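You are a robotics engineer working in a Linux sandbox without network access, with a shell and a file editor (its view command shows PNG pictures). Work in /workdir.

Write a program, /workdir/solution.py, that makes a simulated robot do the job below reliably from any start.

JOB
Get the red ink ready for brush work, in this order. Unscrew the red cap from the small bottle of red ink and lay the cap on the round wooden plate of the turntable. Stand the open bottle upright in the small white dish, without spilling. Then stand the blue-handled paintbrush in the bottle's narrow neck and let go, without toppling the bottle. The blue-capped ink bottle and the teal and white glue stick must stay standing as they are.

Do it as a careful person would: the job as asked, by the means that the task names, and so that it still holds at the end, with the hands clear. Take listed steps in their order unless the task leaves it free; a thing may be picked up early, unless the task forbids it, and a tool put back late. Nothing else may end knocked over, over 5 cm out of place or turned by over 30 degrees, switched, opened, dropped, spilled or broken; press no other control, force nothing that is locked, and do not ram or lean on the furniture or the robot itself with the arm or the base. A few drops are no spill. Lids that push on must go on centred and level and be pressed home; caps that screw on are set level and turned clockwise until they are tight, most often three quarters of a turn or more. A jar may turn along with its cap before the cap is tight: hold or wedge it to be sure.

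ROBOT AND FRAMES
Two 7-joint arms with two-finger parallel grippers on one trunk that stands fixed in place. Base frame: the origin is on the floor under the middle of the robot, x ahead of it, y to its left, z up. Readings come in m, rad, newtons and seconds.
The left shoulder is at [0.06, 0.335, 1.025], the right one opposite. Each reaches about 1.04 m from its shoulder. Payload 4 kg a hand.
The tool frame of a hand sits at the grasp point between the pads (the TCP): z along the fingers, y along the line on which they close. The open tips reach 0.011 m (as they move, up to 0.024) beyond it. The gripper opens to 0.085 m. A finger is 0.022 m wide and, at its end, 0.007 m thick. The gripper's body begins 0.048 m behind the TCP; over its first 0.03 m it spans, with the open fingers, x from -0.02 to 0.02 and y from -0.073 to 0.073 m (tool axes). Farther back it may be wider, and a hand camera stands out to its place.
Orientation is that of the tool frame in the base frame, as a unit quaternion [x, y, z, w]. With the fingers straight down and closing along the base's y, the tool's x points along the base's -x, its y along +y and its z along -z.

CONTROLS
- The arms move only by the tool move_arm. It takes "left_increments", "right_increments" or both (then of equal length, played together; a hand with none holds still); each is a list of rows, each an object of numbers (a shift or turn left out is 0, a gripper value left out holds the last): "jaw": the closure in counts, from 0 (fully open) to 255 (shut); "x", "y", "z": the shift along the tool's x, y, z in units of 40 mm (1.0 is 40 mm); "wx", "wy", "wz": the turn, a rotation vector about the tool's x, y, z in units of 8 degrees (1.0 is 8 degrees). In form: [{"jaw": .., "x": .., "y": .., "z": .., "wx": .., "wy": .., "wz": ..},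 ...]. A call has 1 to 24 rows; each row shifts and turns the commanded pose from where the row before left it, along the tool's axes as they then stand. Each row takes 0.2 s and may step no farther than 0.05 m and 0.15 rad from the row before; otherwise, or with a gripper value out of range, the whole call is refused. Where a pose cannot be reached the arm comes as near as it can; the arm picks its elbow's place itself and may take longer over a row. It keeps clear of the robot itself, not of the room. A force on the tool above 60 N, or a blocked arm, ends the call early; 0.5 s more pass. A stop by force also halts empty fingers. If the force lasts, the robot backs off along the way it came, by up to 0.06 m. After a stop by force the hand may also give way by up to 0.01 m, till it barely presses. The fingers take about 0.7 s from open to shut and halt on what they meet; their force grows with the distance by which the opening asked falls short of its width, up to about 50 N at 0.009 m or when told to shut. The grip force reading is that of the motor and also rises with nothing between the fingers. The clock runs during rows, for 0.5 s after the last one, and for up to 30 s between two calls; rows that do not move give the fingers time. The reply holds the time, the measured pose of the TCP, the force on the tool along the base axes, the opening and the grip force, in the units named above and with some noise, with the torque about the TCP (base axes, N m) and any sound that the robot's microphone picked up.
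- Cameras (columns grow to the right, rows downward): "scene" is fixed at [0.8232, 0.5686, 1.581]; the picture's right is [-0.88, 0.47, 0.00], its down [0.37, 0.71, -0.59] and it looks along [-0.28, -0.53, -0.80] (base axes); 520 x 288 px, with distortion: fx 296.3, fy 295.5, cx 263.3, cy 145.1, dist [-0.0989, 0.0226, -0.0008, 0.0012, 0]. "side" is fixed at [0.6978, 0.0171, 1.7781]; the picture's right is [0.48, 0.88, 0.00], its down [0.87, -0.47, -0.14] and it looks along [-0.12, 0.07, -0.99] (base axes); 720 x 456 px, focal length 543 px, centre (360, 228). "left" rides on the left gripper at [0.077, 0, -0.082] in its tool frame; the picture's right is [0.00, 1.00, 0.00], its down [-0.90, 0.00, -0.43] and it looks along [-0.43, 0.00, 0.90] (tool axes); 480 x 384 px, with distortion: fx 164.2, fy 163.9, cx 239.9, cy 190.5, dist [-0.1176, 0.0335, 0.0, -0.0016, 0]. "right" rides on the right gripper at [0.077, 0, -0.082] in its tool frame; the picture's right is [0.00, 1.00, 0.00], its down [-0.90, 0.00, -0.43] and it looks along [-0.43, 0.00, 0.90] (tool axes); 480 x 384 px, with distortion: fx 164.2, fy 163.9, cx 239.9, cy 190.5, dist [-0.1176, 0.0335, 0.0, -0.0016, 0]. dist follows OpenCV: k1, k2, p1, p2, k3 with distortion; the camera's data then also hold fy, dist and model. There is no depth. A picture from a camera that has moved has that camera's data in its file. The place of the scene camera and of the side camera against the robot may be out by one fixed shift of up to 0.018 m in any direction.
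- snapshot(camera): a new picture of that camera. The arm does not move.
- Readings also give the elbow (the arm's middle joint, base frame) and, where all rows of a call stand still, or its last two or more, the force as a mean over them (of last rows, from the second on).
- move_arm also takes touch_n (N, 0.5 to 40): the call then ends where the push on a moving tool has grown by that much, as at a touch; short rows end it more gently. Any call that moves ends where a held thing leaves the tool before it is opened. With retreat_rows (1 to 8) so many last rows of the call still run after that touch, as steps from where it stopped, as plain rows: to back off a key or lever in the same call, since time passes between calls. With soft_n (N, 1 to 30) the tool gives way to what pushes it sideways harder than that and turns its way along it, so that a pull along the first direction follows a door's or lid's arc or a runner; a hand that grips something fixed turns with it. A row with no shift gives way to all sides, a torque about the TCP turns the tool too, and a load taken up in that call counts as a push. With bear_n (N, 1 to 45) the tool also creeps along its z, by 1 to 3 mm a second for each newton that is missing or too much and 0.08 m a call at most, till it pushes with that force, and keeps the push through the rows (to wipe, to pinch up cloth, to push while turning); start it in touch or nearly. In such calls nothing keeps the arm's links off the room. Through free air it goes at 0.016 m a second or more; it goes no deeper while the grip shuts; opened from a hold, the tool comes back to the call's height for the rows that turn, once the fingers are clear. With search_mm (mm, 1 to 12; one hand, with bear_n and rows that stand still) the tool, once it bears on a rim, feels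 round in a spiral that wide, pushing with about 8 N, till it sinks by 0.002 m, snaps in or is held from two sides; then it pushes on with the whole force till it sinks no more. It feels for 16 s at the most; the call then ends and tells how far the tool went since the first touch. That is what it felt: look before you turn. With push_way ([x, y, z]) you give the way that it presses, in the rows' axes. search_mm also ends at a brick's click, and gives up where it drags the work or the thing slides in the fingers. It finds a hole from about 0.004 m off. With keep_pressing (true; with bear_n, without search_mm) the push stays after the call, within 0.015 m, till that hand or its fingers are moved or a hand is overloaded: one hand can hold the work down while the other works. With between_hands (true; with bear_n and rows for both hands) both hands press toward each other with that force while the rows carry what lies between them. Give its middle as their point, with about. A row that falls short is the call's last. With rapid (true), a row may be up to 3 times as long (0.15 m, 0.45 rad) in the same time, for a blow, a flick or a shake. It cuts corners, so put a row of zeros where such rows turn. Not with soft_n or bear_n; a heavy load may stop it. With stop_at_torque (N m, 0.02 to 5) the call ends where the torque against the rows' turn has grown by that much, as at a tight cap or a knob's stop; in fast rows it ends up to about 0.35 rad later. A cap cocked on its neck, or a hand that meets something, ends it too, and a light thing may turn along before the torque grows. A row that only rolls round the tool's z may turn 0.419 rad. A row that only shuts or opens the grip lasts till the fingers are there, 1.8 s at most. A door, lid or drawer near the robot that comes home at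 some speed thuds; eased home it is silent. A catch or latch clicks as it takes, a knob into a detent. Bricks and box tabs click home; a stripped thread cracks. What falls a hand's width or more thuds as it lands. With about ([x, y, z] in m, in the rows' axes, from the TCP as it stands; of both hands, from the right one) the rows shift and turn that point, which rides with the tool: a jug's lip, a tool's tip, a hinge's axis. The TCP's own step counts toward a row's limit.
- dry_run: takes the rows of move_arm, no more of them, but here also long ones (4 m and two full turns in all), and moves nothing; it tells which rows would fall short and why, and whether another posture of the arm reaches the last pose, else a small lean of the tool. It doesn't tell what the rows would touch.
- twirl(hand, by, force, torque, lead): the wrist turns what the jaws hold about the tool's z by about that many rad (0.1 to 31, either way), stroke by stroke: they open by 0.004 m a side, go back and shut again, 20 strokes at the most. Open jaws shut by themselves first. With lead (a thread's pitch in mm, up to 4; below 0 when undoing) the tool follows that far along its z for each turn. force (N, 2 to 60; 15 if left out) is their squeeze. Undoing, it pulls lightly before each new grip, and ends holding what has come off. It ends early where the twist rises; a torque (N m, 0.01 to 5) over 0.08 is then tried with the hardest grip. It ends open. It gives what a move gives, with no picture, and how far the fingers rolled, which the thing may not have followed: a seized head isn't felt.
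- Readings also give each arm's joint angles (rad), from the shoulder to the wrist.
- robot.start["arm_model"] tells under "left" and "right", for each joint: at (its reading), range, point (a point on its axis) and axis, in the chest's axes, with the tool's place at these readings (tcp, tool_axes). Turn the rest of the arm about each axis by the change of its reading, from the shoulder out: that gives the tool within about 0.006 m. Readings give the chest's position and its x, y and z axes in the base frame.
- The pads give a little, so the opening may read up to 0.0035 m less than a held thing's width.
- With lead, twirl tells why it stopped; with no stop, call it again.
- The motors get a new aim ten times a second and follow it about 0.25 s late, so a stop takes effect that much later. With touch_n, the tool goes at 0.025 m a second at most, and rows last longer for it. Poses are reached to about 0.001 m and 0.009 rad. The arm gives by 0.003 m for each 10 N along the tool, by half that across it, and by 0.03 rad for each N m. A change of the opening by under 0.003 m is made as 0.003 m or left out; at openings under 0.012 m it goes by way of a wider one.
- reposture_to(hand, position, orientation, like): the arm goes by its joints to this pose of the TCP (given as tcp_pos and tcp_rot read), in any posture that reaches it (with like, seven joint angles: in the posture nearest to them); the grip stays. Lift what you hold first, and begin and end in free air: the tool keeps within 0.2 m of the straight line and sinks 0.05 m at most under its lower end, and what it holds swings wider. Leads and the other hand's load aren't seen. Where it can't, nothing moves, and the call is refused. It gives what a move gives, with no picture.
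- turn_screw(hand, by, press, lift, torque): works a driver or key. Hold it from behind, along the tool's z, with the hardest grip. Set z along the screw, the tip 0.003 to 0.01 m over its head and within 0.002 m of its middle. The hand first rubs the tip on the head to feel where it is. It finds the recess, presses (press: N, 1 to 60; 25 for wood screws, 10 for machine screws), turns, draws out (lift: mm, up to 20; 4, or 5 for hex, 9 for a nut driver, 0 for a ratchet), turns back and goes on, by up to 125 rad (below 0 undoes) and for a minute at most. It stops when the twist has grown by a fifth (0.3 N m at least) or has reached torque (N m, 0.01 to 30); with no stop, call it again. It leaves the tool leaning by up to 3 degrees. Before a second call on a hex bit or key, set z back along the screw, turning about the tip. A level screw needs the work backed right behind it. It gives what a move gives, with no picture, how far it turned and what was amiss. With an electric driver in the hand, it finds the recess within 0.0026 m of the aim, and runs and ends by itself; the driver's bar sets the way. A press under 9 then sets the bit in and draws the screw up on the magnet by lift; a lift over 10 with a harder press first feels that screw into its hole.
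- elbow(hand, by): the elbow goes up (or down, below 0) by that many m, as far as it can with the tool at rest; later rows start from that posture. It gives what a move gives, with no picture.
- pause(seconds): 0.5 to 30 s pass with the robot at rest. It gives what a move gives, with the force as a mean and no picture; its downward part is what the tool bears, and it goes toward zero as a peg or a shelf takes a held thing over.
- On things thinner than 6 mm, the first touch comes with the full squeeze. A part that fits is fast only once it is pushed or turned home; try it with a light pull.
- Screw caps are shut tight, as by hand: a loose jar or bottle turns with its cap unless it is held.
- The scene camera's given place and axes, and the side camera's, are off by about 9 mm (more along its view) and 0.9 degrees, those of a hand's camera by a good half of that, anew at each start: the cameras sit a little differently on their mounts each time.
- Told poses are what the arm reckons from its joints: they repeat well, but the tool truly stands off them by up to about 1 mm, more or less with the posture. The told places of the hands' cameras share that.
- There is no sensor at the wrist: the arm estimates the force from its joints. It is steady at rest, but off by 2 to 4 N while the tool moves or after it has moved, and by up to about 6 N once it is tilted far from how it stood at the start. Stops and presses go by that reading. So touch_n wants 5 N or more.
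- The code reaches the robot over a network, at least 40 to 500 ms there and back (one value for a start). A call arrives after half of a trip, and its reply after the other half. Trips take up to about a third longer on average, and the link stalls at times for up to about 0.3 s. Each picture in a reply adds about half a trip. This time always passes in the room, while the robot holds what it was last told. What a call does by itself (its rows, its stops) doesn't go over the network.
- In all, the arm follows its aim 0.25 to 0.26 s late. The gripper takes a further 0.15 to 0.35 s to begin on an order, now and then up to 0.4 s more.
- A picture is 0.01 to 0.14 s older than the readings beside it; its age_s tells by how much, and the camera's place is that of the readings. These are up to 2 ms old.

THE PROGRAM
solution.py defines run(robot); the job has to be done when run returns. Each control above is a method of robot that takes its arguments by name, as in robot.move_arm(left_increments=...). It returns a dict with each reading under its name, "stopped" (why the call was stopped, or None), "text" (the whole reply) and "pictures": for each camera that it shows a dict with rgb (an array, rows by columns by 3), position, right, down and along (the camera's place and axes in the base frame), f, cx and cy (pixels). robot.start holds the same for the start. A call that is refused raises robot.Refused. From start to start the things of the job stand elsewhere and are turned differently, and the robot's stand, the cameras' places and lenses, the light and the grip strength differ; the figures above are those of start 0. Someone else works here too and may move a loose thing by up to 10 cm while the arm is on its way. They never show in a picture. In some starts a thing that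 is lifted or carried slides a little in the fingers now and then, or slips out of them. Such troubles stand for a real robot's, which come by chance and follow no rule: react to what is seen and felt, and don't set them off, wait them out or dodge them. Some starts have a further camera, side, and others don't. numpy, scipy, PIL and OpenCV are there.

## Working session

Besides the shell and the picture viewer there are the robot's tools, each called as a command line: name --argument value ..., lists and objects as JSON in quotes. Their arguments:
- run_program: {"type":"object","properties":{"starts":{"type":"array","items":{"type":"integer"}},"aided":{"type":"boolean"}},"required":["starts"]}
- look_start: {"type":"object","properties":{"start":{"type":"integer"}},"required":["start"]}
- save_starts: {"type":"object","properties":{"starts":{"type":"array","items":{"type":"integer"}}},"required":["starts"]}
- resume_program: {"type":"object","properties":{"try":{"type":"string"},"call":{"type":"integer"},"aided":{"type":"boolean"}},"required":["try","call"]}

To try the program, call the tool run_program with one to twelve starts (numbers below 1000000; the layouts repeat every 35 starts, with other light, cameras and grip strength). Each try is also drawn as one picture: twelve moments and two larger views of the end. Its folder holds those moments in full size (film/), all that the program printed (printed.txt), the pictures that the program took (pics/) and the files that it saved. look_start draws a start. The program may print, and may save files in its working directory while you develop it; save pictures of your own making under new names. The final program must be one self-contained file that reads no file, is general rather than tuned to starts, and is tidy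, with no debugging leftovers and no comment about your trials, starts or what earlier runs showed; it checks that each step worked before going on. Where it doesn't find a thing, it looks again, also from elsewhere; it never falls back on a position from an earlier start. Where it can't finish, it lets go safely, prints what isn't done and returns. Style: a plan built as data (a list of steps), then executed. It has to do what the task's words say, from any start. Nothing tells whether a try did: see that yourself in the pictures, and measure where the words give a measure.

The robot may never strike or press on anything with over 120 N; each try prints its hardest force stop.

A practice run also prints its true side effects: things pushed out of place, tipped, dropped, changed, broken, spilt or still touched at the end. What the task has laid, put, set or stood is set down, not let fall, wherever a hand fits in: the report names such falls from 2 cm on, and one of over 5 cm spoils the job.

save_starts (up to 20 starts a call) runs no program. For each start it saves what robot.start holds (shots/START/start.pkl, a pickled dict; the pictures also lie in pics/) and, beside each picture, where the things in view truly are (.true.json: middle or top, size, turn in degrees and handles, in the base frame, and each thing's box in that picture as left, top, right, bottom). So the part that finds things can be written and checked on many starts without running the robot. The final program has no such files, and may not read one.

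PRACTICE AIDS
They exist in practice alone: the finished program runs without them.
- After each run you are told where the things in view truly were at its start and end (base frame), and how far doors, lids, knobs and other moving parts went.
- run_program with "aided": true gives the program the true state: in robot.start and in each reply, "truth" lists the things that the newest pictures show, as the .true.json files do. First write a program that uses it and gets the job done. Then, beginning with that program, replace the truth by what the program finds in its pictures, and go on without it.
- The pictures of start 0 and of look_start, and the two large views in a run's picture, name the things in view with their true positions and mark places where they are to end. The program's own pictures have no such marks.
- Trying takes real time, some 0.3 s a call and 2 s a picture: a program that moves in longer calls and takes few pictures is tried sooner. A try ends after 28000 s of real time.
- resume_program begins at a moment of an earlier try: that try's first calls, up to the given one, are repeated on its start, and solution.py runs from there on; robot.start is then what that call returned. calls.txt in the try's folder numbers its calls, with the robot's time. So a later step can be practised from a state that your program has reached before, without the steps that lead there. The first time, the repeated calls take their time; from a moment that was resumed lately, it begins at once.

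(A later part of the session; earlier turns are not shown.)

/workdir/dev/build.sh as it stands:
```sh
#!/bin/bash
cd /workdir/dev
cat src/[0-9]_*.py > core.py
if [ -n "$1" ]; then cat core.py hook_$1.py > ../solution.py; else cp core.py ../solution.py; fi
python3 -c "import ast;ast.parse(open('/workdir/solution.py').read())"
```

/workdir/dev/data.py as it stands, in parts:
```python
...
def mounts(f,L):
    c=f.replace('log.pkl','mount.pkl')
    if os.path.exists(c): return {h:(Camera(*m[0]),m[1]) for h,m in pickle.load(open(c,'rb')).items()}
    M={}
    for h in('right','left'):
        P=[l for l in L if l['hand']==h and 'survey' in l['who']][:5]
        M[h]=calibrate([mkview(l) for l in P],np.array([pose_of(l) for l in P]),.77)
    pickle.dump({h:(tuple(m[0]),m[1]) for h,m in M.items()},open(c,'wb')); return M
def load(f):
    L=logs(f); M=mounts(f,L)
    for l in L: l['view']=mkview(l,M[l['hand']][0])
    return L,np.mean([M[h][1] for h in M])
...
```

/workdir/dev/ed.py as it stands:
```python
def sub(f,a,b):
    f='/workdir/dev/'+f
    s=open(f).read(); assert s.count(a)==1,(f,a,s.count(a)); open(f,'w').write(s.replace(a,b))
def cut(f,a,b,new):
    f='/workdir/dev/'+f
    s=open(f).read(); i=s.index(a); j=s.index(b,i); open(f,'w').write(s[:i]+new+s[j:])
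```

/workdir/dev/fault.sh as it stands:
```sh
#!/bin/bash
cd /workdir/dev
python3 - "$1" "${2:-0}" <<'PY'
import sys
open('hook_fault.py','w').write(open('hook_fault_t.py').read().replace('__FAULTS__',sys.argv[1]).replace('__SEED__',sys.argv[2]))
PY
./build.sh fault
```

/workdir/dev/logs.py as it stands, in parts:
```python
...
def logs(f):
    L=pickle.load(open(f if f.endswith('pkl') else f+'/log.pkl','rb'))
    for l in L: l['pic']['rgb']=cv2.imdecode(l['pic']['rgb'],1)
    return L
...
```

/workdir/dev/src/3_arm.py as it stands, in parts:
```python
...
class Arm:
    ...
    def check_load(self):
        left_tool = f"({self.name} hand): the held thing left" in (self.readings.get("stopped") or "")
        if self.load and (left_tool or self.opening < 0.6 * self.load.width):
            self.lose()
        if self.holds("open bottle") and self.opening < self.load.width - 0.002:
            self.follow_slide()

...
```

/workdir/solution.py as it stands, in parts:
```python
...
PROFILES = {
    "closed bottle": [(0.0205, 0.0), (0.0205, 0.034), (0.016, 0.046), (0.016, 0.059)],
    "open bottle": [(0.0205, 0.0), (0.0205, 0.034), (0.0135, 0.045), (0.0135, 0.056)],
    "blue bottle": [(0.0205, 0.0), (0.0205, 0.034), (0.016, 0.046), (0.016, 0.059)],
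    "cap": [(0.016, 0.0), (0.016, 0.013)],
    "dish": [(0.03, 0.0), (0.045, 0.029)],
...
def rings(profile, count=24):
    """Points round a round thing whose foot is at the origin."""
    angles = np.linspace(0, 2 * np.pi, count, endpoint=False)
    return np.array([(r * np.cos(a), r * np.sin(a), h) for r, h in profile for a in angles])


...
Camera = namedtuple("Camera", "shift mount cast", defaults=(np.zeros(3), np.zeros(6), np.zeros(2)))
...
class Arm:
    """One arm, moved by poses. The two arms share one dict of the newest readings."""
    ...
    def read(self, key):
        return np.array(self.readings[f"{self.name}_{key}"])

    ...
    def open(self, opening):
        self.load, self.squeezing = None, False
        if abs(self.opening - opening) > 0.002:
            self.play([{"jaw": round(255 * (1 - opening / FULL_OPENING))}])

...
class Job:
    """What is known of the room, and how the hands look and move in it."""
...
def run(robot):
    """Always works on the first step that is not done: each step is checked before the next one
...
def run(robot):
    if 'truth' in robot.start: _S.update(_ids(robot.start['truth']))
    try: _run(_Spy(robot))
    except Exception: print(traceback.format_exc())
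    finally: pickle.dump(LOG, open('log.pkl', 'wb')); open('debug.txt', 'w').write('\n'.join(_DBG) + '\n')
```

```bash
cd /workdir/dev; cat > resume.py <<'EOF'
"""usage: resume.py run_folder log_index 'extra code' : builds a solution that goes on from a logged state"""
import sys, subprocess
subprocess.run(['./build.sh','log'])
from data import *
f=sys.argv[1]+'/log.pkl'; L=logs(f); M=mounts(f,L); e=L[int(sys.argv[2])]
first=[l for l in L if 'survey' not in l['who']][0]['things']
src=open('../solution.py').read()
src+='''

def _init(self, robot):
    self.robot = robot
    readings = dict(robot.start)
    self.left, self.right = Arm(robot, readings, "left"), Arm(robot, readings, "right")
    self.table = %r
    self.things = {k: np.array(v) for k, v in %r.items()}
    self.ground = []
    for name, place in %r.items():
        place = np.array(place)
        self.ground.extend(place if name == "brush" else place + rings([(min(PROFILES[name][0][0], 0.07), 0)], 8))
    self.checked = False
    for arm, cam in zip((self.left, self.right), %r):
        arm.camera = Camera(*map(np.array, cam))
    job = self
    %s
Job.__init__ = _init
''' % (float(e['table']), {k:v.tolist() for k,v in e['things'].items()}, {k:v.tolist() for k,v in first.items()},
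       [[np.asarray(c).tolist() for c in M[h][0]] for h in ('left','right')], sys.argv[3])
open('../solution.py','w').write(src)
EOF
python3 resume.py ../runs/040_start109 34 'job.right.heading = 0; job.left.heading = 0; job.right.squeezing = True; hold_brush(job.right, job.things["brush"] + 0.03 * UP)'; tail -5 ../solution.py | cut -c1-200
```

```text
    for arm, cam in zip((self.left, self.right), [[[-0.00021466283909381544, -0.0004299517015113996, 0.0005845072045068012], [0.002789865425365718, -0.0034448652979415886, -0.007921708065302829, 0.002
        arm.camera = Camera(*map(np.array, cam))
    job = self
    job.right.heading = 0; job.left.heading = 0; job.right.squeezing = True; hold_brush(job.right, job.things["brush"] + 0.03 * UP)
Job.__init__ = _init
```

resume_program --try "runs/040_start109" --call 284 --aided true

```text
start 109: the program ran to its end; ended at 490 s after 31 calls; force stops 0; side effects: none; picture: runs/043_start109/film.png
truly, at the start (base frame, m): ink bottle middle [0.77, -0.05, 0.778], turned -90.0 degrees; turntable top [0.7, 0.33, 0.795], turned -90.0 degrees; mixing dish middle [0.822, 0.066, 0.765], turned -8.0 degrees; ink brush middle [0.72, -0.26, 0.755], turned -90.0 degrees; ink bottle middle [0.81, -0.16, 0.778], turned -90.0 degrees; glue stick middle [0.759, 0.159, 0.798], turned -8.0 degrees; turntable plate middle [0.7, 0.33, 0.788], turned to -0.0 degrees (shut 0.0, open 360.0); model turntable middle [0.7, 0.33, 0.765], turned -90.0 degrees; ink bottle cap middle [0.77, -0.05, 0.803], turned -90.0 degrees; ink bottle cap middle [0.81, -0.16, 0.803], turned -90.0 degrees
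truly, at the end (base frame, m): ink bottle middle [0.823, 0.066, 0.785], turned -61.0 degrees; turntable top [0.7, 0.33, 0.795], turned -90.0 degrees; mixing dish middle [0.822, 0.066, 0.765], turned -8.0 degrees; ink brush middle [0.839, 0.075, 0.849], turned -172.0 degrees; ink bottle middle [0.81, -0.16, 0.778], turned -90.0 degrees; glue stick middle [0.759, 0.159, 0.798], turned -8.0 degrees; ink bottle cap middle [0.701, 0.33, 0.801], turned -31.0 degrees; turntable plate middle [0.7, 0.33, 0.788], turned to -0.0 degrees (shut 0.0, open 360.0)
truly, parts that move: turntable plate turns from 0 (shut) to 360 (open) degrees: -0 at the start, -0 to -0 on the way, -0 at the end
The job is done.
```

```bash
cd /workdir/dev; ./fault.sh "{'sag':1.0}" 1; grep -n "^FAULTS" ../solution.py
```

```text
1752:FAULTS = {'sag':1.0}
```

run_program --starts '[119,120,121,122,123,124]' --aided true

```text
start 119: the program ran to its end; ended at 411 s after 274 calls; force stops 0; side effects: none; picture: runs/044_start119/film.png
truly, at the start (base frame, m): ink bottle middle [0.72, -0.1, 0.778], turned -90.0 degrees; turntable top [0.65, 0.28, 0.795], turned -90.0 degrees; mixing dish middle [0.595, 0.018, 0.765], turned 44.0 degrees; ink brush middle [0.67, -0.31, 0.755], turned -90.0 degrees; ink bottle middle [0.76, -0.21, 0.778], turned -90.0 degrees; glue stick middle [0.775, 0.191, 0.798], turned 164.0 degrees; ink bottle cap middle [0.76, -0.21, 0.803], turned -90.0 degrees; ink bottle cap middle [0.72, -0.1, 0.803], turned -90.0 degrees; turntable plate middle [0.65, 0.28, 0.788], turned to -0.0 degrees (shut 0.0, open 360.0); model turntable middle [0.65, 0.28, 0.765], turned -90.0 degrees
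truly, at the end (base frame, m): ink bottle middle [0.582, 0.09, 0.785], turned -101.0 degrees; turntable top [0.65, 0.28, 0.795], turned -90.0 degrees; mixing dish middle [0.581, 0.09, 0.765], turned 47.0 degrees; ink brush middle [0.596, 0.101, 0.849], turned -170.0 degrees; ink bottle middle [0.76, -0.21, 0.778], turned -90.0 degrees; glue stick middle [0.775, 0.191, 0.798], turned 164.0 degrees; ink bottle cap middle [0.651, 0.282, 0.801], turned -62.0 degrees; turntable plate middle [0.65, 0.28, 0.788], turned to -0.0 degrees (shut 0.0, open 360.0); ink bottle cap middle [0.76, -0.21, 0.803], turned -90.0 degrees
truly, parts that move: turntable plate turns from 0 (shut) to 360 (open) degrees: -0 at the start, -0 to -0 on the way, -0 at the end
While trying to unscrew the red cap: the bottle slid in the fingers.
INJECT sag 0.0181 0.0 0 of 8
While trying to stand the open bottle in the dish: the open bottle slipped out of the left hand.
The job is done.

start 120: the program ran to its end; ended at 323 s after 226 calls; force stops 0; side effects: none; picture: runs/044_start120/film.png
truly, at the start (base frame, m): ink bottle middle [0.72, -0.05, 0.778], turned -90.0 degrees; turntable top [0.65, 0.33, 0.795], turned -90.0 degrees; mixing dish middle [0.578, 0.16, 0.765], turned -163.0 degrees; ink brush middle [0.67, -0.26, 0.755], turned -90.0 degrees; ink bottle middle [0.76, -0.16, 0.778], turned -90.0 degrees; glue stick middle [0.726, 0.168, 0.798], turned -96.0 degrees; ink bottle cap middle [0.76, -0.16, 0.803], turned -90.0 degrees; turntable plate middle [0.65, 0.33, 0.788], turned to -0.0 degrees (shut 0.0, open 360.0); ink bottle cap middle [0.72, -0.05, 0.803], turned -90.0 degrees; model turntable middle [0.65, 0.33, 0.765], turned -90.0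 degrees
truly, at the end (base frame, m): ink bottle middle [0.582, 0.158, 0.785], turned -91.0 degrees; turntable top [0.65, 0.33, 0.795], turned -90.0 degrees; mixing dish middle [0.578, 0.16, 0.765], turned -163.0 degrees; ink brush middle [0.596, 0.169, 0.849], turned 180.0 degrees; ink bottle middle [0.76, -0.16, 0.778], turned -90.0 degrees; glue stick middle [0.726, 0.168, 0.798], turned -96.0 degrees; ink bottle cap middle [0.651, 0.331, 0.801], turned -31.0 degrees; turntable plate middle [0.65, 0.33, 0.788], turned to -0.4 degrees (shut 0.0, open 360.0); ink bottle cap middle [0.76, -0.16, 0.803], turned -90.0 degrees
truly, parts that move: turntable plate turns from 0 (shut) to 360 (open) degrees: -0 at the start, -0.4 to -0 on the way, -0.4 at the end
INJECT sag 0.0243 0.0248 0 of 8
While trying to stand the open bottle in the dish: the open bottle slid in the fingers.
The job is done.

start 121: the program ran to its end; ended at 375 s after 242 calls; force stops 0; side effects: none; picture: runs/044_start121/film.png
truly, at the start (base frame, m): ink bottle middle [0.72, 0.0, 0.778], turned -90.0 degrees; turntable top [0.65, 0.38, 0.795], turned -90.0 degrees; mixing dish middle [0.58, 0.231, 0.765], turned 92.0 degrees; ink brush middle [0.67, -0.21, 0.755], turned -90.0 degrees; ink bottle middle [0.76, -0.11, 0.778], turned -90.0 degrees; glue stick middle [0.774, 0.411, 0.798], turned -48.0 degrees; turntable plate middle [0.65, 0.38, 0.788], turned to -0.0 degrees (shut 0.0, open 360.0); model turntable middle [0.65, 0.38, 0.765], turned -90.0 degrees; ink bottle cap middle [0.72, 0.0, 0.803], turned -90.0 degrees; ink bottle cap middle [0.76, -0.11, 0.803], turned -90.0 degrees
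truly, at the end (base frame, m): ink bottle middle [0.582, 0.229, 0.785], turned -74.0 degrees; turntable top [0.65, 0.38, 0.795], turned -90.0 degrees; mixing dish middle [0.58, 0.231, 0.765], turned 92.0 degrees; ink brush middle [0.598, 0.239, 0.849], turned -168.0 degrees; ink bottle middle [0.76, -0.11, 0.778], turned -90.0 degrees; glue stick middle [0.774, 0.411, 0.798], turned -48.0 degrees; ink bottle cap middle [0.65, 0.382, 0.801], turned -27.0 degrees; turntable plate middle [0.65, 0.38, 0.788], turned to -0.4 degrees (shut 0.0, open 360.0)
truly, parts that move: turntable plate turns from 0 (shut) to 360 (open) degrees: -0 at the start, -0.4 to -0 on the way, -0.4 at the end
INJECT sag 0.0274 0.0248 0 of 8
While trying to stand the open bottle in the dish: the open bottle slid in the fingers.
The job is done.

start 122: the program ran to its end; ended at 371 s after 279 calls; force stops 0; side effects: none; picture: runs/044_start122/film.png
truly, at the start (base frame, m): ink bottle middle [0.72, -0.1, 0.778], turned -90.0 degrees; turntable top [0.65, 0.28, 0.795], turned -90.0 degrees; mixing dish middle [0.593, 0.095, 0.765], turned -113.0 degrees; ink brush middle [0.67, -0.31, 0.755], turned -90.0 degrees; ink bottle middle [0.76, -0.21, 0.778], turned -90.0 degrees; glue stick middle [0.761, 0.349, 0.798], turned -147.0 degrees; turntable plate middle [0.65, 0.28, 0.788], turned to -0.0 degrees (shut 0.0, open 360.0); model turntable middle [0.65, 0.28, 0.765], turned -90.0 degrees; ink bottle cap middle [0.76, -0.21, 0.803], turned -90.0 degrees; ink bottle cap middle [0.72, -0.1, 0.803], turned -90.0 degrees
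truly, at the end (base frame, m): ink bottle middle [0.586, 0.113, 0.785], turned -84.0 degrees; turntable top [0.65, 0.28, 0.795], turned -90.0 degrees; mixing dish middle [0.586, 0.113, 0.765], turned -111.0 degrees; ink brush middle [0.602, 0.123, 0.849], turned -177.0 degrees; ink bottle middle [0.76, -0.21, 0.778], turned -90.0 degrees; glue stick middle [0.761, 0.349, 0.798], turned -147.0 degrees; ink bottle cap middle [0.651, 0.283, 0.801], turned -44.0 degrees; turntable plate middle [0.65, 0.28, 0.788], turned to 0.0 degrees (shut 0.0, open 360.0); ink bottle cap middle [0.76, -0.21, 0.803], turned -90.0 degrees
truly, parts that move: turntable plate turns from 0 (shut) to 360 (open) degrees: -0 at the start, -0 to -0 on the way, 0 at the end
INJECT sag 0.0293 0.0248 2 of 10
While trying to stand the open bottle in the dish: the open bottle slid in the fingers.
While trying to stand the open bottle in the dish: the dish was not where it had been.
The job is done.

start 123: the program ran to its end; ended at 357 s after 246 calls; force stops 0; side effects: none; picture: runs/044_start123/film.png
truly, at the start (base frame, m): ink bottle middle [0.72, -0.05, 0.778], turned -90.0 degrees; turntable top [0.65, 0.33, 0.795], turned -90.0 degrees; mixing dish middle [0.663, 0.081, 0.765], turned 7.0 degrees; ink brush middle [0.67, -0.26, 0.755], turned -90.0 degrees; ink bottle middle [0.76, -0.16, 0.778], turned -90.0 degrees; glue stick middle [0.74, 0.198, 0.798], turned 38.0 degrees; ink bottle cap middle [0.72, -0.05, 0.803], turned -90.0 degrees; ink bottle cap middle [0.76, -0.16, 0.803], turned -90.0 degrees; turntable plate middle [0.65, 0.33, 0.788], turned to -0.0 degrees (shut 0.0, open 360.0); model turntable middle [0.65, 0.33, 0.765],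 turned -90.0 degrees
truly, at the end (base frame, m): ink bottle middle [0.662, 0.079, 0.785], turned -77.0 degrees; turntable top [0.65, 0.33, 0.795], turned -90.0 degrees; mixing dish middle [0.663, 0.081, 0.765], turned 7.0 degrees; ink brush middle [0.677, 0.09, 0.849], turned -166.0 degrees; ink bottle middle [0.76, -0.16, 0.778], turned -90.0 degrees; glue stick middle [0.74, 0.198, 0.798], turned 38.0 degrees; ink bottle cap middle [0.651, 0.332, 0.801], turned -31.0 degrees; turntable plate middle [0.65, 0.33, 0.788], turned to 0.0 degrees (shut 0.0, open 360.0); ink bottle cap middle [0.76, -0.16, 0.803], turned -90.0 degrees
truly, parts that move: turntable plate turns from 0 (shut) to 360 (open) degrees: -0 at the start, -0 to -0 on the way, 0 at the end
INJECT sag 0.024 0.0248 1 of 10
While trying to stand the open bottle in the dish: the open bottle slipped out of the left hand.
The job is done.

start 124: the program ran to its end; ended at 399 s after 242 calls; force stops 0; side effects: none; picture: runs/044_start124/film.png
truly, at the start (base frame, m): ink bottle middle [0.72, -0.1, 0.778], turned -90.0 degrees; turntable top [0.65, 0.28, 0.795], turned -90.0 degrees; mixing dish middle [0.68, 0.021, 0.765], turned -23.0 degrees; ink brush middle [0.67, -0.31, 0.755], turned -90.0 degrees; ink bottle middle [0.76, -0.21, 0.778], turned -90.0 degrees; glue stick middle [0.61, 0.108, 0.798], turned 166.0 degrees; turntable plate middle [0.65, 0.28, 0.788], turned to -0.0 degrees (shut 0.0, open 360.0); model turntable middle [0.65, 0.28, 0.765], turned -90.0 degrees; ink bottle cap middle [0.72, -0.1, 0.803], turned -90.0 degrees; ink bottle cap middle [0.76, -0.21, 0.803], turned -90.0 degrees
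truly, at the end (base frame, m): ink bottle middle [0.679, 0.019, 0.785], turned -87.0 degrees; turntable top [0.65, 0.28, 0.795], turned -90.0 degrees; mixing dish middle [0.68, 0.021, 0.765], turned -23.0 degrees; ink brush middle [0.694, 0.03, 0.849], turned -170.0 degrees; ink bottle middle [0.76, -0.21, 0.778], turned -90.0 degrees; glue stick middle [0.61, 0.108, 0.798], turned 166.0 degrees; ink bottle cap middle [0.651, 0.284, 0.801], turned -42.0 degrees; turntable plate middle [0.65, 0.28, 0.788], turned to 0.0 degrees (shut 0.0, open 360.0); ink bottle cap middle [0.76, -0.21, 0.803], turned -90.0 degrees
truly, parts that move: turntable plate turns from 0 (shut) to 360 (open) degrees: -0 at the start, -0 to -0 on the way, 0 at the end
INJECT sag 0.0256 0.0 0 of 8
While trying to stand the open bottle in the dish: the open bottle slipped out of the left hand.
The job is done.
```

```bash
cd /workdir/runs; for s in 119 123 122; do echo == $s; sed -n '/lay_cap/,/take_brush/p' 044_start$s/debug.txt | grep -v joints | cut -c1-160 | head -32; done
```

```text
== 119
   T 18 set_down<lay_cap<attempt<attempt cap [0.652, 0.281, 0.822] -62.0 0
   note 18 set_down<lay_cap<attempt<attempt plate seen upd err [ 0.8  0.3 -0.9] 
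   stop left move<_move2<feel_toward<set_down<lay_cap<attempt<attempt [0.6504 0.2805 0.8184] [-0.2 -0.3  0.8] stopped in row 10 (left hand): TOUCH
   T 19 stays<set_down<lay_cap<attempt<attempt cap [0.651, 0.282, 0.801] -62.0 0
   note 19 stays<set_down<lay_cap<attempt<attempt cap seen upd err [-0.2 -0.9 -0.4] 
   note 20 seek<stand_bottle<attempt<attempt dish seen upd err [-0.4 -0.4 -0.9] 
   note 21 stays<as_planned<close_in<take<pick_up<stand_bottl open bottle seen upd err [-0.4 -0.4 -0.9] 
   note 22 stays<as_planned<close_in<take<pick_up<stand_bottl open bottle seen upd err [-0.4 -0.4 -0.9] 
   shut left 0.0403 [  0.5991  -0.0877   0.7862 -38.3503  19.9709] [1.7 1.7 1. ] 294.4
   stop left <lambda><_move2<travel<carry<set_down<stand_bottle<attempt<a [ 0.5979 -0.0682  0.8265] [0.2 0.  0. ] stopped in row 4 (left hand): the held thing l
INJECT sag 0.0181 0.0 0 of 8
While trying to stand the open bottle in the dish: the open bottle slipped out of the left hand.
   T 23 watch<search_views<seek<regroup<attempt< red [0.609, -0.077, 0.778] -102.0 0
   T 23 watch<search_views<seek<regroup<attempt< dish [0.581, 0.09, 0.765] 47.0 0
   note 23 seek<regroup<attempt<attempt open bottle seen upd err [-5.6  7.8 -0.9] 
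   note 24 refresh<seek<stand_bottle<attempt<attempt dish seen upd err [-0.6 -0.6 -0.9] 
   note 24 seek<stand_bottle<attempt<attempt dish seen upd err [-0.6 -0.6 -0.9] 
   note 25 stays<as_planned<close_in<take<pick_up<stand_bottl open bottle seen upd err [-0.8 -1.  -0.9] 
   note 26 stays<as_planned<close_in<take<pick_up<stand_bottl open bottle seen upd err [-0.8 -0.6 -0.9] 
   shut left 0.0407 [  0.6036  -0.0746   0.7855 -36.6155  19.8538] [0.5 0.2 0.3] 329.2
   T 27 set_down<stand_bottle<attempt<attempt red [0.581, 0.09, 0.824] -101.0 0
   note 27 set_down<stand_bottle<attempt<attempt dish seen upd err [ 0.2 -0.6 -0.9] 
   stop left move<_move2<feel_toward<set_down<stand_bottle<attempt<attemp [0.5769 0.0931 0.7922] [ 1.   0.  -0.2] stopped in row 16 (left hand): TOUCH
   T 28 stays<set_down<stand_bottle<attempt<atte red [0.582, 0.09, 0.785] -101.0 0
   note 28 stays<set_down<stand_bottle<attempt<attempt open bottle seen upd err [-1.2 -0.6 -0.9] 
   note 29 stays<as_planned<close_in<grip_brush<take_brush<at brush seen upd err [-0.2 -0.8 -0.4] 
== 123
   T 16 set_down<lay_cap<attempt<attempt cap [0.649, 0.329, 0.822] -31.0 0
   note 16 set_down<lay_cap<attempt<attempt plate seen upd err [ 0.2  1.  -0.6] 
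   stop left move<_move2<feel_toward<set_down<lay_cap<attempt<attempt [0.6504 0.3308 0.8192] [-2.4  0.5 -0.3] stopped in row 9 (left hand): TOUCH
   T 17 stays<set_down<lay_cap<attempt<attempt cap [0.651, 0.332, 0.801] -31.0 0
   note 17 stays<set_down<lay_cap<attempt<attempt cap seen upd err [-1.2 -1.4 -0.1] 
   note 18 seek<stand_bottle<attempt<attempt dish seen upd err [-1.1  0.2 -0.6] 
   note 19 stays<as_planned<close_in<take<pick_up<stand_bottl open bottle seen upd err [-0.6 -0.5 -0.6] 
   note 20 stays<as_planned<close_in<take<pick_up<stand_bottl open bottle seen upd err [-1.   0.3 -0.6] 
   shut left 0.0403 [  0.6543  -0.0123   0.7851 -60.4007  20.0923] [-0.6  3.4 -3.6] 247.6
   stop left <lambda><_move2<travel<carry<set_down<stand_bottle<attempt<a [ 0.654  -0.0133  0.8294] [-3.8 -0.8 -4.5] stopped in row 5 (left hand): the held thin
INJECT sag 0.024 0.0248 1 of 10
   stop left move<_move2<travel<carry<set_down<stand_bottle<attempt<attem [0.6558 0.0041 0.8318] [-3.4  0.3 -4.6] stopped in row 1 (left hand): the held thing l
While trying to stand the open bottle in the dish: the open bottle slipped out of the left hand.
   T 21 watch<search_views<seek<regroup<attempt< red [0.658, -0.006, 0.778] -78.0 0
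   note 21 seek<regroup<attempt<attempt open bottle seen upd err [-0.7 -0.4 -0.6] 
   note 22 seek<stand_bottle<attempt<attempt dish seen upd err [-1.1  0.2 -0.6] 
   note 23 stays<as_planned<close_in<take<pick_up<stand_bottl open bottle seen upd err [-0.7 -0.4 -0.6] 
   note 24 stays<as_planned<close_in<take<pick_up<stand_bottl open bottle seen upd err [-1.1 -0.  -0.6] 
   shut left 0.0407 [  0.6551  -0.001    0.7863 -69.8001  20.3619] [-3.5  1.8 -4.8] 280.4
   T 25 set_down<stand_bottle<attempt<attempt red [0.661, 0.08, 0.824] -81.0 0
   note 25 set_down<stand_bottle<attempt<attempt dish seen upd err [-0.7 -0.6 -0.6] 
   stop left move<_move2<feel_toward<set_down<stand_bottle<attempt<attemp [0.66   0.0846 0.7936] [-2.3  1.7 -2.6] stopped in row 15 (left hand): TOUCH
   T 26 stays<set_down<stand_bottle<attempt<atte red [0.662, 0.079, 0.785] -77.0 0
   note 26 stays<set_down<stand_bottle<attempt<attempt open bottle seen upd err [-0.9  1.  -0.6] 
   note 27 stays<as_planned<close_in<grip_brush<take_brush<at brush seen upd err [ 1.4  0.  -0.1] 
== 122
   T 18 set_down<lay_cap<attempt<attempt cap [0.65, 0.283, 0.822] -44.0 1
   note 18 set_down<lay_cap<attempt<attempt plate seen upd err [-0.   1.4  0.5] 
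   stop left move<_move2<feel_toward<set_down<lay_cap<attempt<attempt [0.6494 0.2802 0.8205] [-0.9 -1.1  1.9] stopped in row 9 (left hand): TOUCH
   T 19 stays<set_down<lay_cap<attempt<attempt cap [0.651, 0.283, 0.801] -44.0 0
   note 19 stays<set_down<lay_cap<attempt<attempt cap seen upd err [-0.2 -0.   1. ] 
   note 20 seek<stand_bottle<attempt<attempt dish seen upd err [-0.6  0.1  0.5] 
   note 21 stays<as_planned<close_in<take<pick_up<stand_bottl open bottle seen upd err [-0.8 -0.   0.5] 
   note 22 stays<as_planned<close_in<take<pick_up<stand_bottl open bottle seen upd err [-0.8 -0.   0.5] 
   shut left 0.0405 [  0.6419  -0.0252   0.7873 -31.5619  20.2893] [-1.4  1.1  0.8] 243.8
INJECT sag 0.0293 0.0248 2 of 10
While trying to stand the open bottle in the dish: the open bottle slid in the fingers.
   T 23 set_down<stand_bottle<attempt<attempt red [0.593, 0.095, 0.819] -86.0 2
   T 23 set_down<stand_bottle<attempt<attempt dish [0.586, 0.113, 0.765] -111.0 0
   note 23 set_down<stand_bottle<attempt<attempt dish UNSEEN  err [  6.4 -17.9   0.5] 
   T 24 set_down<put_aside<set_down<stand_bottle red [0.648, -0.029, 0.815] -83.0 2
   stop left move<_move2<feel_toward<set_down<put_aside<set_down<stand_bo [ 0.6423 -0.0258  0.8268] [-1.4 -0.2  1.3] stopped in row 16 (left hand): TOUCH
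   stop left move<_move2<feel_toward<set_down<put_aside<set_down<stand_bo [ 0.6423 -0.0256  0.8266] [-1.   0.3  1.7] stopped in row 5 (left hand): TOUCH
   T 25 stays<set_down<put_aside<set_down<stand_ red [0.648, -0.028, 0.778] -83.0 0
   note 25 stays<set_down<put_aside<set_down<stand_bottle<att open bottle seen upd err [-0.4 -0.2  0.5] 
   note 26 refresh<seek<set_down<stand_bottle<attempt<attempt dish seen upd err [-0.8  0.5  0.5] 
   note 26 seek<set_down<stand_bottle<attempt<attempt dish seen upd err [-0.8  0.5  0.5] 
While trying to stand the open bottle in the dish: the dish was not where it had been.
   note 27 seek<stand_bottle<attempt<attempt dish seen upd err [-0.8  0.5  0.5] 
   note 28 stays<as_planned<close_in<take<pick_up<stand_bottl open bottle seen upd err [-0.8 -0.6  0.5] 
   note 29 stays<as_planned<close_in<take<pick_up<stand_bottl open bottle seen upd err [-0.8 -0.6  0.5] 
   shut left 0.0401 [  0.6423  -0.0249   0.7878 -31.9619  20.0397] [-2.3  1.  -0.4] 296.6
   T 30 set_down<stand_bottle<attempt<attempt red [0.586, 0.113, 0.824] -84.0 0
   note 30 set_down<stand_bottle<attempt<attempt dish seen upd err [-0.  -0.7  0.5] 
   stop left move<_move2<feel_toward<set_down<stand_bottle<attempt<attemp [0.5808 0.116  0.795 ] [-2.3  3.4  0.7] stopped in row 15 (left hand): TOUCH
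   T 31 stays<set_down<stand_bottle<attempt<atte red [0.586, 0.113, 0.785] -84.0 0
   note 31 stays<set_down<stand_bottle<attempt<attempt open bottle seen upd err [-0.  -0.3  0.5] 
   note 32 stays<as_planned<close_in<grip_brush<take_brush<at brush seen upd err [-0.3 -1.   1. ] 
```

```bash
cd /workdir/dev; python3 - <<'EOF'
from ed import *
sub('src/3_arm.py','self.opening < 0.6 * self.load.width','self.opening < self.load.width / 2')
EOF
./build.sh log
```

```text
(no output)
```

run_program --starts '[125,126,127,128,129,130,131,132,133,134,135,136]' --aided true

```text
start 125: the program ran to its end; ended at 294 s after 217 calls; force stops 0; side effects: none; picture: runs/045_start125/film.png
truly, at the start (base frame, m): ink bottle middle [0.72, -0.1, 0.778], turned -90.0 degrees; turntable top [0.65, 0.28, 0.795], turned -90.0 degrees; mixing dish middle [0.773, -0.005, 0.765], turned -60.0 degrees; ink brush middle [0.67, -0.31, 0.755], turned -90.0 degrees; ink bottle middle [0.76, -0.21, 0.778], turned -90.0 degrees; glue stick middle [0.614, 0.044, 0.798], turned -57.0 degrees; ink bottle cap middle [0.72, -0.1, 0.803], turned -90.0 degrees; ink bottle cap middle [0.76, -0.21, 0.803], turned -90.0 degrees; turntable plate middle [0.65, 0.28, 0.788], turned to -0.0 degrees (shut 0.0, open 360.0); model turntable middle [0.65, 0.28, 0.765], turned -90.0 degrees
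truly, at the end (base frame, m): ink bottle middle [0.776, -0.006, 0.785], turned -106.0 degrees; turntable top [0.65, 0.28, 0.795], turned -90.0 degrees; mixing dish middle [0.773, -0.005, 0.765], turned -60.0 degrees; ink brush middle [0.792, 0.003, 0.849], turned -170.0 degrees; ink bottle middle [0.76, -0.21, 0.778], turned -90.0 degrees; glue stick middle [0.614, 0.044, 0.798], turned -57.0 degrees; ink bottle cap middle [0.652, 0.281, 0.801], turned -116.0 degrees; turntable plate middle [0.65, 0.28, 0.788], turned to -0.4 degrees (shut 0.0, open 360.0); model turntable middle [0.65, 0.28, 0.765], turned -90.0 degrees; ink bottle cap middle [0.76, -0.21, 0.803], turned -90.0 degrees
truly, parts that move: turntable plate turns from 0 (shut) to 360 (open) degrees: -0 at the start, -0.4 to -0 on the way, -0.4 at the end
The job is done.

start 126: the program ran to its end; ended at 360 s after 250 calls; force stops 0; side effects: none; picture: runs/045_start126/film.png
truly, at the start (base frame, m): ink bottle middle [0.72, -0.05, 0.778], turned -90.0 degrees; turntable top [0.65, 0.33, 0.795], turned -90.0 degrees; mixing dish middle [0.595, 0.071, 0.765], turned 81.0 degrees; ink brush middle [0.67, -0.26, 0.755], turned -90.0 degrees; ink bottle middle [0.76, -0.16, 0.778], turned -90.0 degrees; glue stick middle [0.764, 0.41, 0.798], turned -178.0 degrees; turntable plate middle [0.65, 0.33, 0.788], turned to -0.0 degrees (shut 0.0, open 360.0); ink bottle cap middle [0.72, -0.05, 0.803], turned -90.0 degrees; model turntable middle [0.65, 0.33, 0.765], turned -90.0 degrees; ink bottle cap middle [0.76, -0.16, 0.803], turned -90.0 degrees
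truly, at the end (base frame, m): ink bottle middle [0.596, 0.07, 0.785], turned -97.0 degrees; turntable top [0.65, 0.33, 0.795], turned -90.0 degrees; mixing dish middle [0.595, 0.071, 0.765], turned 81.0 degrees; ink brush middle [0.611, 0.08, 0.849], turned -170.0 degrees; ink bottle middle [0.76, -0.16, 0.778], turned -90.0 degrees; glue stick middle [0.764, 0.41, 0.798], turned -178.0 degrees; ink bottle cap middle [0.653, 0.329, 0.801], turned -43.0 degrees; turntable plate middle [0.65, 0.33, 0.788], turned to 0.1 degrees (shut 0.0, open 360.0); model turntable middle [0.65, 0.33, 0.765], turned -90.0 degrees; ink bottle cap middle [0.76, -0.16, 0.803], turned -90.0 degrees
truly, parts that move: turntable plate turns from 0 (shut) to 360 (open) degrees: -0 at the start, -0 to 0.1 on the way, 0.1 at the end
While trying to unscrew the red cap: the bottle slid in the fingers.
The job is done.

start 127: the program ran to its end; ended at 335 s after 214 calls; force stops 0; side effects: none; picture: runs/045_start127/film.png
truly, at the start (base frame, m): ink bottle middle [0.72, -0.05, 0.778], turned -90.0 degrees; turntable top [0.65, 0.33, 0.795], turned -90.0 degrees; mixing dish middle [0.757, 0.174, 0.765], turned -96.0 degrees; ink brush middle [0.67, -0.26, 0.755], turned -90.0 degrees; ink bottle middle [0.76, -0.16, 0.778], turned -90.0 degrees; glue stick middle [0.636, 0.132, 0.798], turned -33.0 degrees; turntable plate middle [0.65, 0.33, 0.788], turned to -0.0 degrees (shut 0.0, open 360.0); model turntable middle [0.65, 0.33, 0.765], turned -90.0 degrees; ink bottle cap middle [0.72, -0.05, 0.803], turned -90.0 degrees; ink bottle cap middle [0.76, -0.16, 0.803], turned -90.0 degrees
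truly, at the end (base frame, m): ink bottle middle [0.757, 0.172, 0.785], turned -93.0 degrees; turntable top [0.65, 0.33, 0.795], turned -90.0 degrees; mixing dish middle [0.757, 0.174, 0.765], turned -96.0 degrees; ink brush middle [0.771, 0.184, 0.849], turned -159.0 degrees; ink bottle middle [0.76, -0.16, 0.778], turned -90.0 degrees; glue stick middle [0.636, 0.132, 0.798], turned -33.0 degrees; ink bottle cap middle [0.651, 0.331, 0.801], turned -89.0 degrees; turntable plate middle [0.65, 0.33, 0.788], turned to 0.0 degrees (shut 0.0, open 360.0); ink bottle cap middle [0.76, -0.16, 0.803], turned -90.0 degrees
truly, parts that move: turntable plate turns from 0 (shut) to 360 (open) degrees: -0 at the start, -0 to -0 on the way, 0 at the end
The job is done.

start 128: the program ran to its end; ended at 432 s after 247 calls; force stops 0; side effects: none; picture: runs/045_start128/film.png
truly, at the start (base frame, m): ink bottle middle [0.72, 0.0, 0.778], turned -90.0 degrees; turntable top [0.65, 0.38, 0.795], turned -90.0 degrees; mixing dish middle [0.757, 0.207, 0.765], turned 132.0 degrees; ink brush middle [0.67, -0.21, 0.755], turned -90.0 degrees; ink bottle middle [0.76, -0.11, 0.778], turned -90.0 degrees; glue stick middle [0.57, 0.206, 0.798], turned 1.0 degrees; ink bottle cap middle [0.76, -0.11, 0.803], turned -90.0 degrees; ink bottle cap middle [0.72, 0.0, 0.803], turned -90.0 degrees; turntable plate middle [0.65, 0.38, 0.788], turned to -0.0 degrees (shut 0.0, open 360.0); model turntable middle [0.65, 0.38, 0.765], turned -90.0 degrees
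truly, at the end (base frame, m): ink bottle middle [0.758, 0.205, 0.785], turned -94.0 degrees; turntable top [0.65, 0.38, 0.795], turned -90.0 degrees; mixing dish middle [0.757, 0.207, 0.765], turned 132.0 degrees; ink brush middle [0.775, 0.213, 0.849], turned -156.0 degrees; ink bottle middle [0.76, -0.11, 0.778], turned -90.0 degrees; glue stick middle [0.57, 0.206, 0.798], turned 1.0 degrees; ink bottle cap middle [0.651, 0.382, 0.801], turned -27.0 degrees; turntable plate middle [0.65, 0.38, 0.788], turned to -0.0 degrees (shut 0.0, open 360.0)
truly, parts that move: turntable plate turns from 0 (shut) to 360 (open) degrees: -0 at the start, -0 to -0 on the way, -0 at the end
While trying to stand the red ink where both hands reach it: the closed bottle slipped out of the left hand.
The job is done.

start 129: the program ran to its end; ended at 359 s after 218 calls; force stops 0; side effects: none; picture: runs/045_start129/film.png
truly, at the start (base frame, m): ink bottle middle [0.67, -0.05, 0.778], turned -90.0 degrees; turntable top [0.6, 0.33, 0.795], turned -90.0 degrees; mixing dish middle [0.541, 0.126, 0.765], turned -65.0 degrees; ink brush middle [0.62, -0.26, 0.755], turned -90.0 degrees; ink bottle middle [0.71, -0.16, 0.778], turned -90.0 degrees; glue stick middle [0.522, 0.219, 0.798], turned -14.0 degrees; ink bottle cap middle [0.67, -0.05, 0.803], turned -90.0 degrees; ink bottle cap middle [0.71, -0.16, 0.803], turned -90.0 degrees; turntable plate middle [0.6, 0.33, 0.788], turned to -0.0 degrees (shut 0.0, open 360.0)
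truly, at the end (base frame, m): ink bottle middle [0.541, 0.126, 0.785], turned -50.0 degrees; turntable top [0.6, 0.33, 0.795], turned -90.0 degrees; mixing dish middle [0.541, 0.126, 0.765], turned -65.0 degrees; ink brush middle [0.556, 0.136, 0.849], turned 162.0 degrees; ink bottle middle [0.71, -0.16, 0.778], turned -90.0 degrees; glue stick middle [0.522, 0.219, 0.798], turned -14.0 degrees; ink bottle cap middle [0.602, 0.333, 0.801], turned -42.0 degrees; turntable plate middle [0.6, 0.33, 0.788], turned to 0.0 degrees (shut 0.0, open 360.0); ink bottle cap middle [0.71, -0.16, 0.803], turned -90.0 degrees
truly, parts that move: turntable plate turns from 0 (shut) to 360 (open) degrees: -0 at the start, -0 to -0 on the way, 0 at the end
The job is done.

start 130: the program ran to its end; ended at 324 s after 220 calls; force stops 0; side effects: none; picture: runs/045_start130/film.png
truly, at the start (base frame, m): ink bottle middle [0.72, -0.1, 0.778], turned -90.0 degrees; turntable top [0.65, 0.28, 0.795], turned -90.0 degrees; mixing dish middle [0.748, 0.024, 0.765], turned -31.0 degrees; ink brush middle [0.67, -0.31, 0.755], turned -90.0 degrees; ink bottle middle [0.76, -0.21, 0.778], turned -90.0 degrees; glue stick middle [0.593, 0.094, 0.798], turned -50.0 degrees; turntable plate middle [0.65, 0.28, 0.788], turned to -0.0 degrees (shut 0.0, open 360.0); ink bottle cap middle [0.72, -0.1, 0.803], turned -90.0 degrees
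truly, at the end (base frame, m): ink bottle middle [0.748, 0.023, 0.785], turned -91.0 degrees; turntable top [0.65, 0.28, 0.795], turned -90.0 degrees; mixing dish middle [0.748, 0.024, 0.765], turned -31.0 degrees; ink brush middle [0.764, 0.033, 0.849], turned -172.0 degrees; ink bottle middle [0.76, -0.21, 0.778], turned -90.0 degrees; glue stick middle [0.593, 0.094, 0.798], turned -50.0 degrees; ink bottle cap middle [0.651, 0.281, 0.801], turned -47.0 degrees; turntable plate middle [0.65, 0.28, 0.788], turned to 0.0 degrees (shut 0.0, open 360.0); ink bottle cap middle [0.76, -0.21, 0.803], turned -90.0 degrees
truly, parts that move: turntable plate turns from 0 (shut) to 360 (open) degrees: -0 at the start, -0 to -0 on the way, 0 at the end
The job is done.

start 131: the program ran to its end; ended at 355 s after 226 calls; force stops 0; side effects: none; picture: runs/045_start131/film.png
truly, at the start (base frame, m): ink bottle middle [0.72, -0.1, 0.778], turned -90.0 degrees; turntable top [0.65, 0.28, 0.795], turned -90.0 degrees; mixing dish middle [0.609, -0.036, 0.765], turned -89.0 degrees; ink brush middle [0.67, -0.31, 0.755], turned -90.0 degrees; ink bottle middle [0.76, -0.21, 0.778], turned -90.0 degrees; glue stick middle [0.68, 0.128, 0.798], turned 116.0 degrees; turntable plate middle [0.65, 0.28, 0.788], turned to -0.0 degrees (shut 0.0, open 360.0); model turntable middle [0.65, 0.28, 0.765], turned -90.0 degrees; ink bottle cap middle [0.72, -0.1, 0.803], turned -90.0 degrees
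truly, at the end (base frame, m): ink bottle middle [0.613, -0.11, 0.785], turned -86.0 degrees; turntable top [0.65, 0.28, 0.795], turned -90.0 degrees; mixing dish middle [0.611, -0.109, 0.765], turned -88.0 degrees; ink brush middle [0.629, -0.1, 0.849], turned -174.0 degrees; ink bottle middle [0.76, -0.21, 0.778], turned -90.0 degrees; glue stick middle [0.68, 0.128, 0.798], turned 116.0 degrees; ink bottle cap middle [0.651, 0.283, 0.801], turned -38.0 degrees; turntable plate middle [0.65, 0.28, 0.788], turned to 0.1 degrees (shut 0.0, open 360.0); model turntable middle [0.65, 0.28, 0.765], turned -90.0 degrees; ink bottle cap middle [0.76, -0.21, 0.803], turned -90.0 degrees
truly, parts that move: turntable plate turns from 0 (shut) to 360 (open) degrees: -0 at the start, -0 to 0.1 on the way, 0.1 at the end
The job is done.

start 132: the program ran to its end; ended at 374 s after 266 calls; force stops 0; side effects: none; picture: runs/045_start132/film.png
truly, at the start (base frame, m): ink bottle middle [0.77, 0.0, 0.778], turned -90.0 degrees; turntable top [0.7, 0.38, 0.795], turned -90.0 degrees; mixing dish middle [0.641, 0.134, 0.765], turned 149.0 degrees; ink brush middle [0.72, -0.21, 0.755], turned -90.0 degrees; ink bottle middle [0.81, -0.11, 0.778], turned -90.0 degrees; glue stick middle [0.765, 0.152, 0.798], turned 118.0 degrees; ink bottle cap middle [0.81, -0.11, 0.803], turned -90.0 degrees; ink bottle cap middle [0.77, 0.0, 0.803], turned -90.0 degrees
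truly, at the end (base frame, m): ink bottle middle [0.641, 0.132, 0.785], turned -98.0 degrees; turntable top [0.7, 0.38, 0.795], turned -89.0 degrees; mixing dish middle [0.641, 0.134, 0.765], turned 149.0 degrees; ink brush middle [0.658, 0.141, 0.849], turned -176.0 degrees; ink bottle middle [0.81, -0.11, 0.778], turned -90.0 degrees; glue stick middle [0.765, 0.152, 0.798], turned 118.0 degrees; ink bottle cap middle [0.7, 0.38, 0.801], turned -27.0 degrees; turntable plate middle [0.7, 0.38, 0.788], turned to 1.3 degrees (shut 0.0, open 360.0)
truly, parts that move: turntable plate turns from 0 (shut) to 360 (open) degrees: -0 at the start, -0 to 1.4 on the way, 1.3 at the end
While trying to stand the red ink where both hands reach it: the closed bottle slipped out of the left hand.
While trying to unscrew the red cap: the bottle slid in the fingers.
The job is done.

start 133: the program ran to its end; ended at 296 s after 210 calls; force stops 0; side effects: none; picture: runs/045_start133/film.png
truly, at the start (base frame, m): ink bottle middle [0.72, -0.05, 0.778], turned -90.0 degrees; turntable top [0.65, 0.33, 0.795], turned -90.0 degrees; mixing dish middle [0.667, 0.165, 0.765], turned 138.0 degrees; ink brush middle [0.67, -0.26, 0.755], turned -90.0 degrees; ink bottle middle [0.76, -0.16, 0.778], turned -90.0 degrees; glue stick middle [0.763, 0.436, 0.798], turned 9.0 degrees; turntable plate middle [0.65, 0.33, 0.788], turned to -0.0 degrees (shut 0.0, open 360.0); model turntable middle [0.65, 0.33, 0.765], turned -90.0 degrees; ink bottle cap middle [0.72, -0.05, 0.803], turned -90.0 degrees; ink bottle cap middle [0.76, -0.16, 0.803], turned -90.0 degrees
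truly, at the end (base frame, m): ink bottle middle [0.667, 0.163, 0.785], turned -115.0 degrees; turntable top [0.65, 0.33, 0.795], turned -90.0 degrees; mixing dish middle [0.667, 0.165, 0.765], turned 138.0 degrees; ink brush middle [0.683, 0.174, 0.849], turned -178.0 degrees; ink bottle middle [0.76, -0.16, 0.778], turned -90.0 degrees; glue stick middle [0.763, 0.436, 0.798], turned 9.0 degrees; ink bottle cap middle [0.651, 0.332, 0.801], turned -90.0 degrees; turntable plate middle [0.65, 0.33, 0.788], turned to -0.0 degrees (shut 0.0, open 360.0); ink bottle cap middle [0.76, -0.16, 0.803], turned -90.0 degrees
truly, parts that move: turntable plate turns from 0 (shut) to 360 (open) degrees: -0 at the start, -0 to -0 on the way, -0 at the end
The job is done.

start 134: the program ran to its end; ended at 288 s after 232 calls; force stops 0; side effects: none; picture: runs/045_start134/film.png
truly, at the start (base frame, m): ink bottle middle [0.67, 0.0, 0.778], turned -90.0 degrees; turntable top [0.6, 0.38, 0.795], turned -90.0 degrees; mixing dish middle [0.65, 0.158, 0.765], turned -174.0 degrees; ink brush middle [0.62, -0.21, 0.755], turned -90.0 degrees; ink bottle middle [0.71, -0.11, 0.778], turned -90.0 degrees; glue stick middle [0.495, 0.158, 0.798], turned -147.0 degrees; ink bottle cap middle [0.71, -0.11, 0.803], turned -90.0 degrees; ink bottle cap middle [0.67, 0.0, 0.803], turned -90.0 degrees; turntable plate middle [0.6, 0.38, 0.788], turned to -0.0 degrees (shut 0.0, open 360.0); model turntable middle [0.6, 0.38, 0.765], turned -90.0 degrees
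truly, at the end (base frame, m): ink bottle middle [0.651, 0.157, 0.785], turned -88.0 degrees; turntable top [0.6, 0.38, 0.795], turned -90.0 degrees; mixing dish middle [0.65, 0.158, 0.765], turned -174.0 degrees; ink brush middle [0.667, 0.167, 0.849], turned -173.0 degrees; ink bottle middle [0.71, -0.11, 0.778], turned -90.0 degrees; glue stick middle [0.495, 0.158, 0.798], turned -147.0 degrees; ink bottle cap middle [0.602, 0.382, 0.801], turned -35.0 degrees; turntable plate middle [0.6, 0.38, 0.788], turned to -0.3 degrees (shut 0.0, open 360.0); light box switch middle [0.809, -0.634, 0.775], turned to -10.0 degrees (shut -10.0, open 10.0); ink bottle cap middle [0.71, -0.11, 0.803], turned -90.0 degrees
truly, parts that move: turntable plate turns from 0 (shut) to 360 (open) degrees: -0 at the start, -0.3 to -0 on the way, -0.3 at the end; light box switch turns from -10 (shut) to 10 (open) degrees: -10 at the start, -10 to -10 on the way, -10 at the end
UNTWIST left [ 2.25 -0.59  1.27  1.6   0.56  1.71  2.19] [ 0.14  0.06 -0.12  1.57  0.01  1.51  2.88] survey<attempt
The job is done.

start 135: the program ran to its end; ended at 317 s after 236 calls; force stops 0; side effects: none; picture: runs/045_start135/film.png
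truly, at the start (base frame, m): ink bottle middle [0.72, 0.0, 0.778], turned -90.0 degrees; turntable top [0.65, 0.38, 0.795], turned -90.0 degrees; mixing dish middle [0.699, 0.156, 0.765], turned -82.0 degrees; ink brush middle [0.67, -0.21, 0.755], turned -90.0 degrees; ink bottle middle [0.76, -0.11, 0.778], turned -90.0 degrees; glue stick middle [0.562, 0.223, 0.798], turned 91.0 degrees; turntable plate middle [0.65, 0.38, 0.788], turned to -0.0 degrees (shut 0.0, open 360.0); model turntable middle [0.65, 0.38, 0.765], turned -90.0 degrees; ink bottle cap middle [0.72, 0.0, 0.803], turned -90.0 degrees; ink bottle cap middle [0.76, -0.11, 0.803], turned -90.0 degrees
truly, at the end (base frame, m): ink bottle middle [0.7, 0.155, 0.785], turned -82.0 degrees; turntable top [0.65, 0.38, 0.795], turned -90.0 degrees; mixing dish middle [0.699, 0.156, 0.765], turned -82.0 degrees; ink brush middle [0.716, 0.165, 0.849], turned -171.0 degrees; ink bottle middle [0.76, -0.11, 0.778], turned -90.0 degrees; glue stick middle [0.562, 0.223, 0.798], turned 91.0 degrees; ink bottle cap middle [0.65, 0.379, 0.801], turned -26.0 degrees; turntable plate middle [0.65, 0.38, 0.788], turned to 0.1 degrees (shut 0.0, open 360.0)
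truly, parts that move: turntable plate turns from 0 (shut) to 360 (open) degrees: -0 at the start, -0.1 to 0.1 on the way, 0.1 at the end
The job is done.

start 136: the program ran to its end; ended at 305 s after 217 calls; force stops 0; side effects: none; picture: runs/045_start136/film.png
truly, at the start (base frame, m): ink bottle middle [0.72, -0.1, 0.778], turned -90.0 degrees; turntable top [0.65, 0.28, 0.795], turned -90.0 degrees; mixing dish middle [0.605, 0.054, 0.765], turned 62.0 degrees; ink brush middle [0.67, -0.31, 0.755], turned -90.0 degrees; ink bottle middle [0.76, -0.21, 0.778], turned -90.0 degrees; glue stick middle [0.738, 0.395, 0.798], turned -35.0 degrees; turntable plate middle [0.65, 0.28, 0.788], turned to -0.0 degrees (shut 0.0, open 360.0); model turntable middle [0.65, 0.28, 0.765], turned -90.0 degrees; ink bottle cap middle [0.72, -0.1, 0.803], turned -90.0 degrees; ink bottle cap middle [0.76, -0.21, 0.803], turned -90.0 degrees
truly, at the end (base frame, m): ink bottle middle [0.606, 0.052, 0.785], turned -94.0 degrees; turntable top [0.65, 0.28, 0.795], turned -89.0 degrees; mixing dish middle [0.605, 0.054, 0.765], turned 62.0 degrees; ink brush middle [0.622, 0.061, 0.849], turned -154.0 degrees; ink bottle middle [0.76, -0.21, 0.778], turned -90.0 degrees; glue stick middle [0.738, 0.395, 0.798], turned -35.0 degrees; ink bottle cap middle [0.652, 0.28, 0.801], turned -47.0 degrees; turntable plate middle [0.65, 0.28, 0.788], turned to 0.8 degrees (shut 0.0, open 360.0); ink bottle cap middle [0.76, -0.21, 0.803], turned -90.0 degrees
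truly, parts that move: turntable plate turns from 0 (shut) to 360 (open) degrees: -0 at the start, -0 to 0.8 on the way, 0.8 at the end
The job is done.
```

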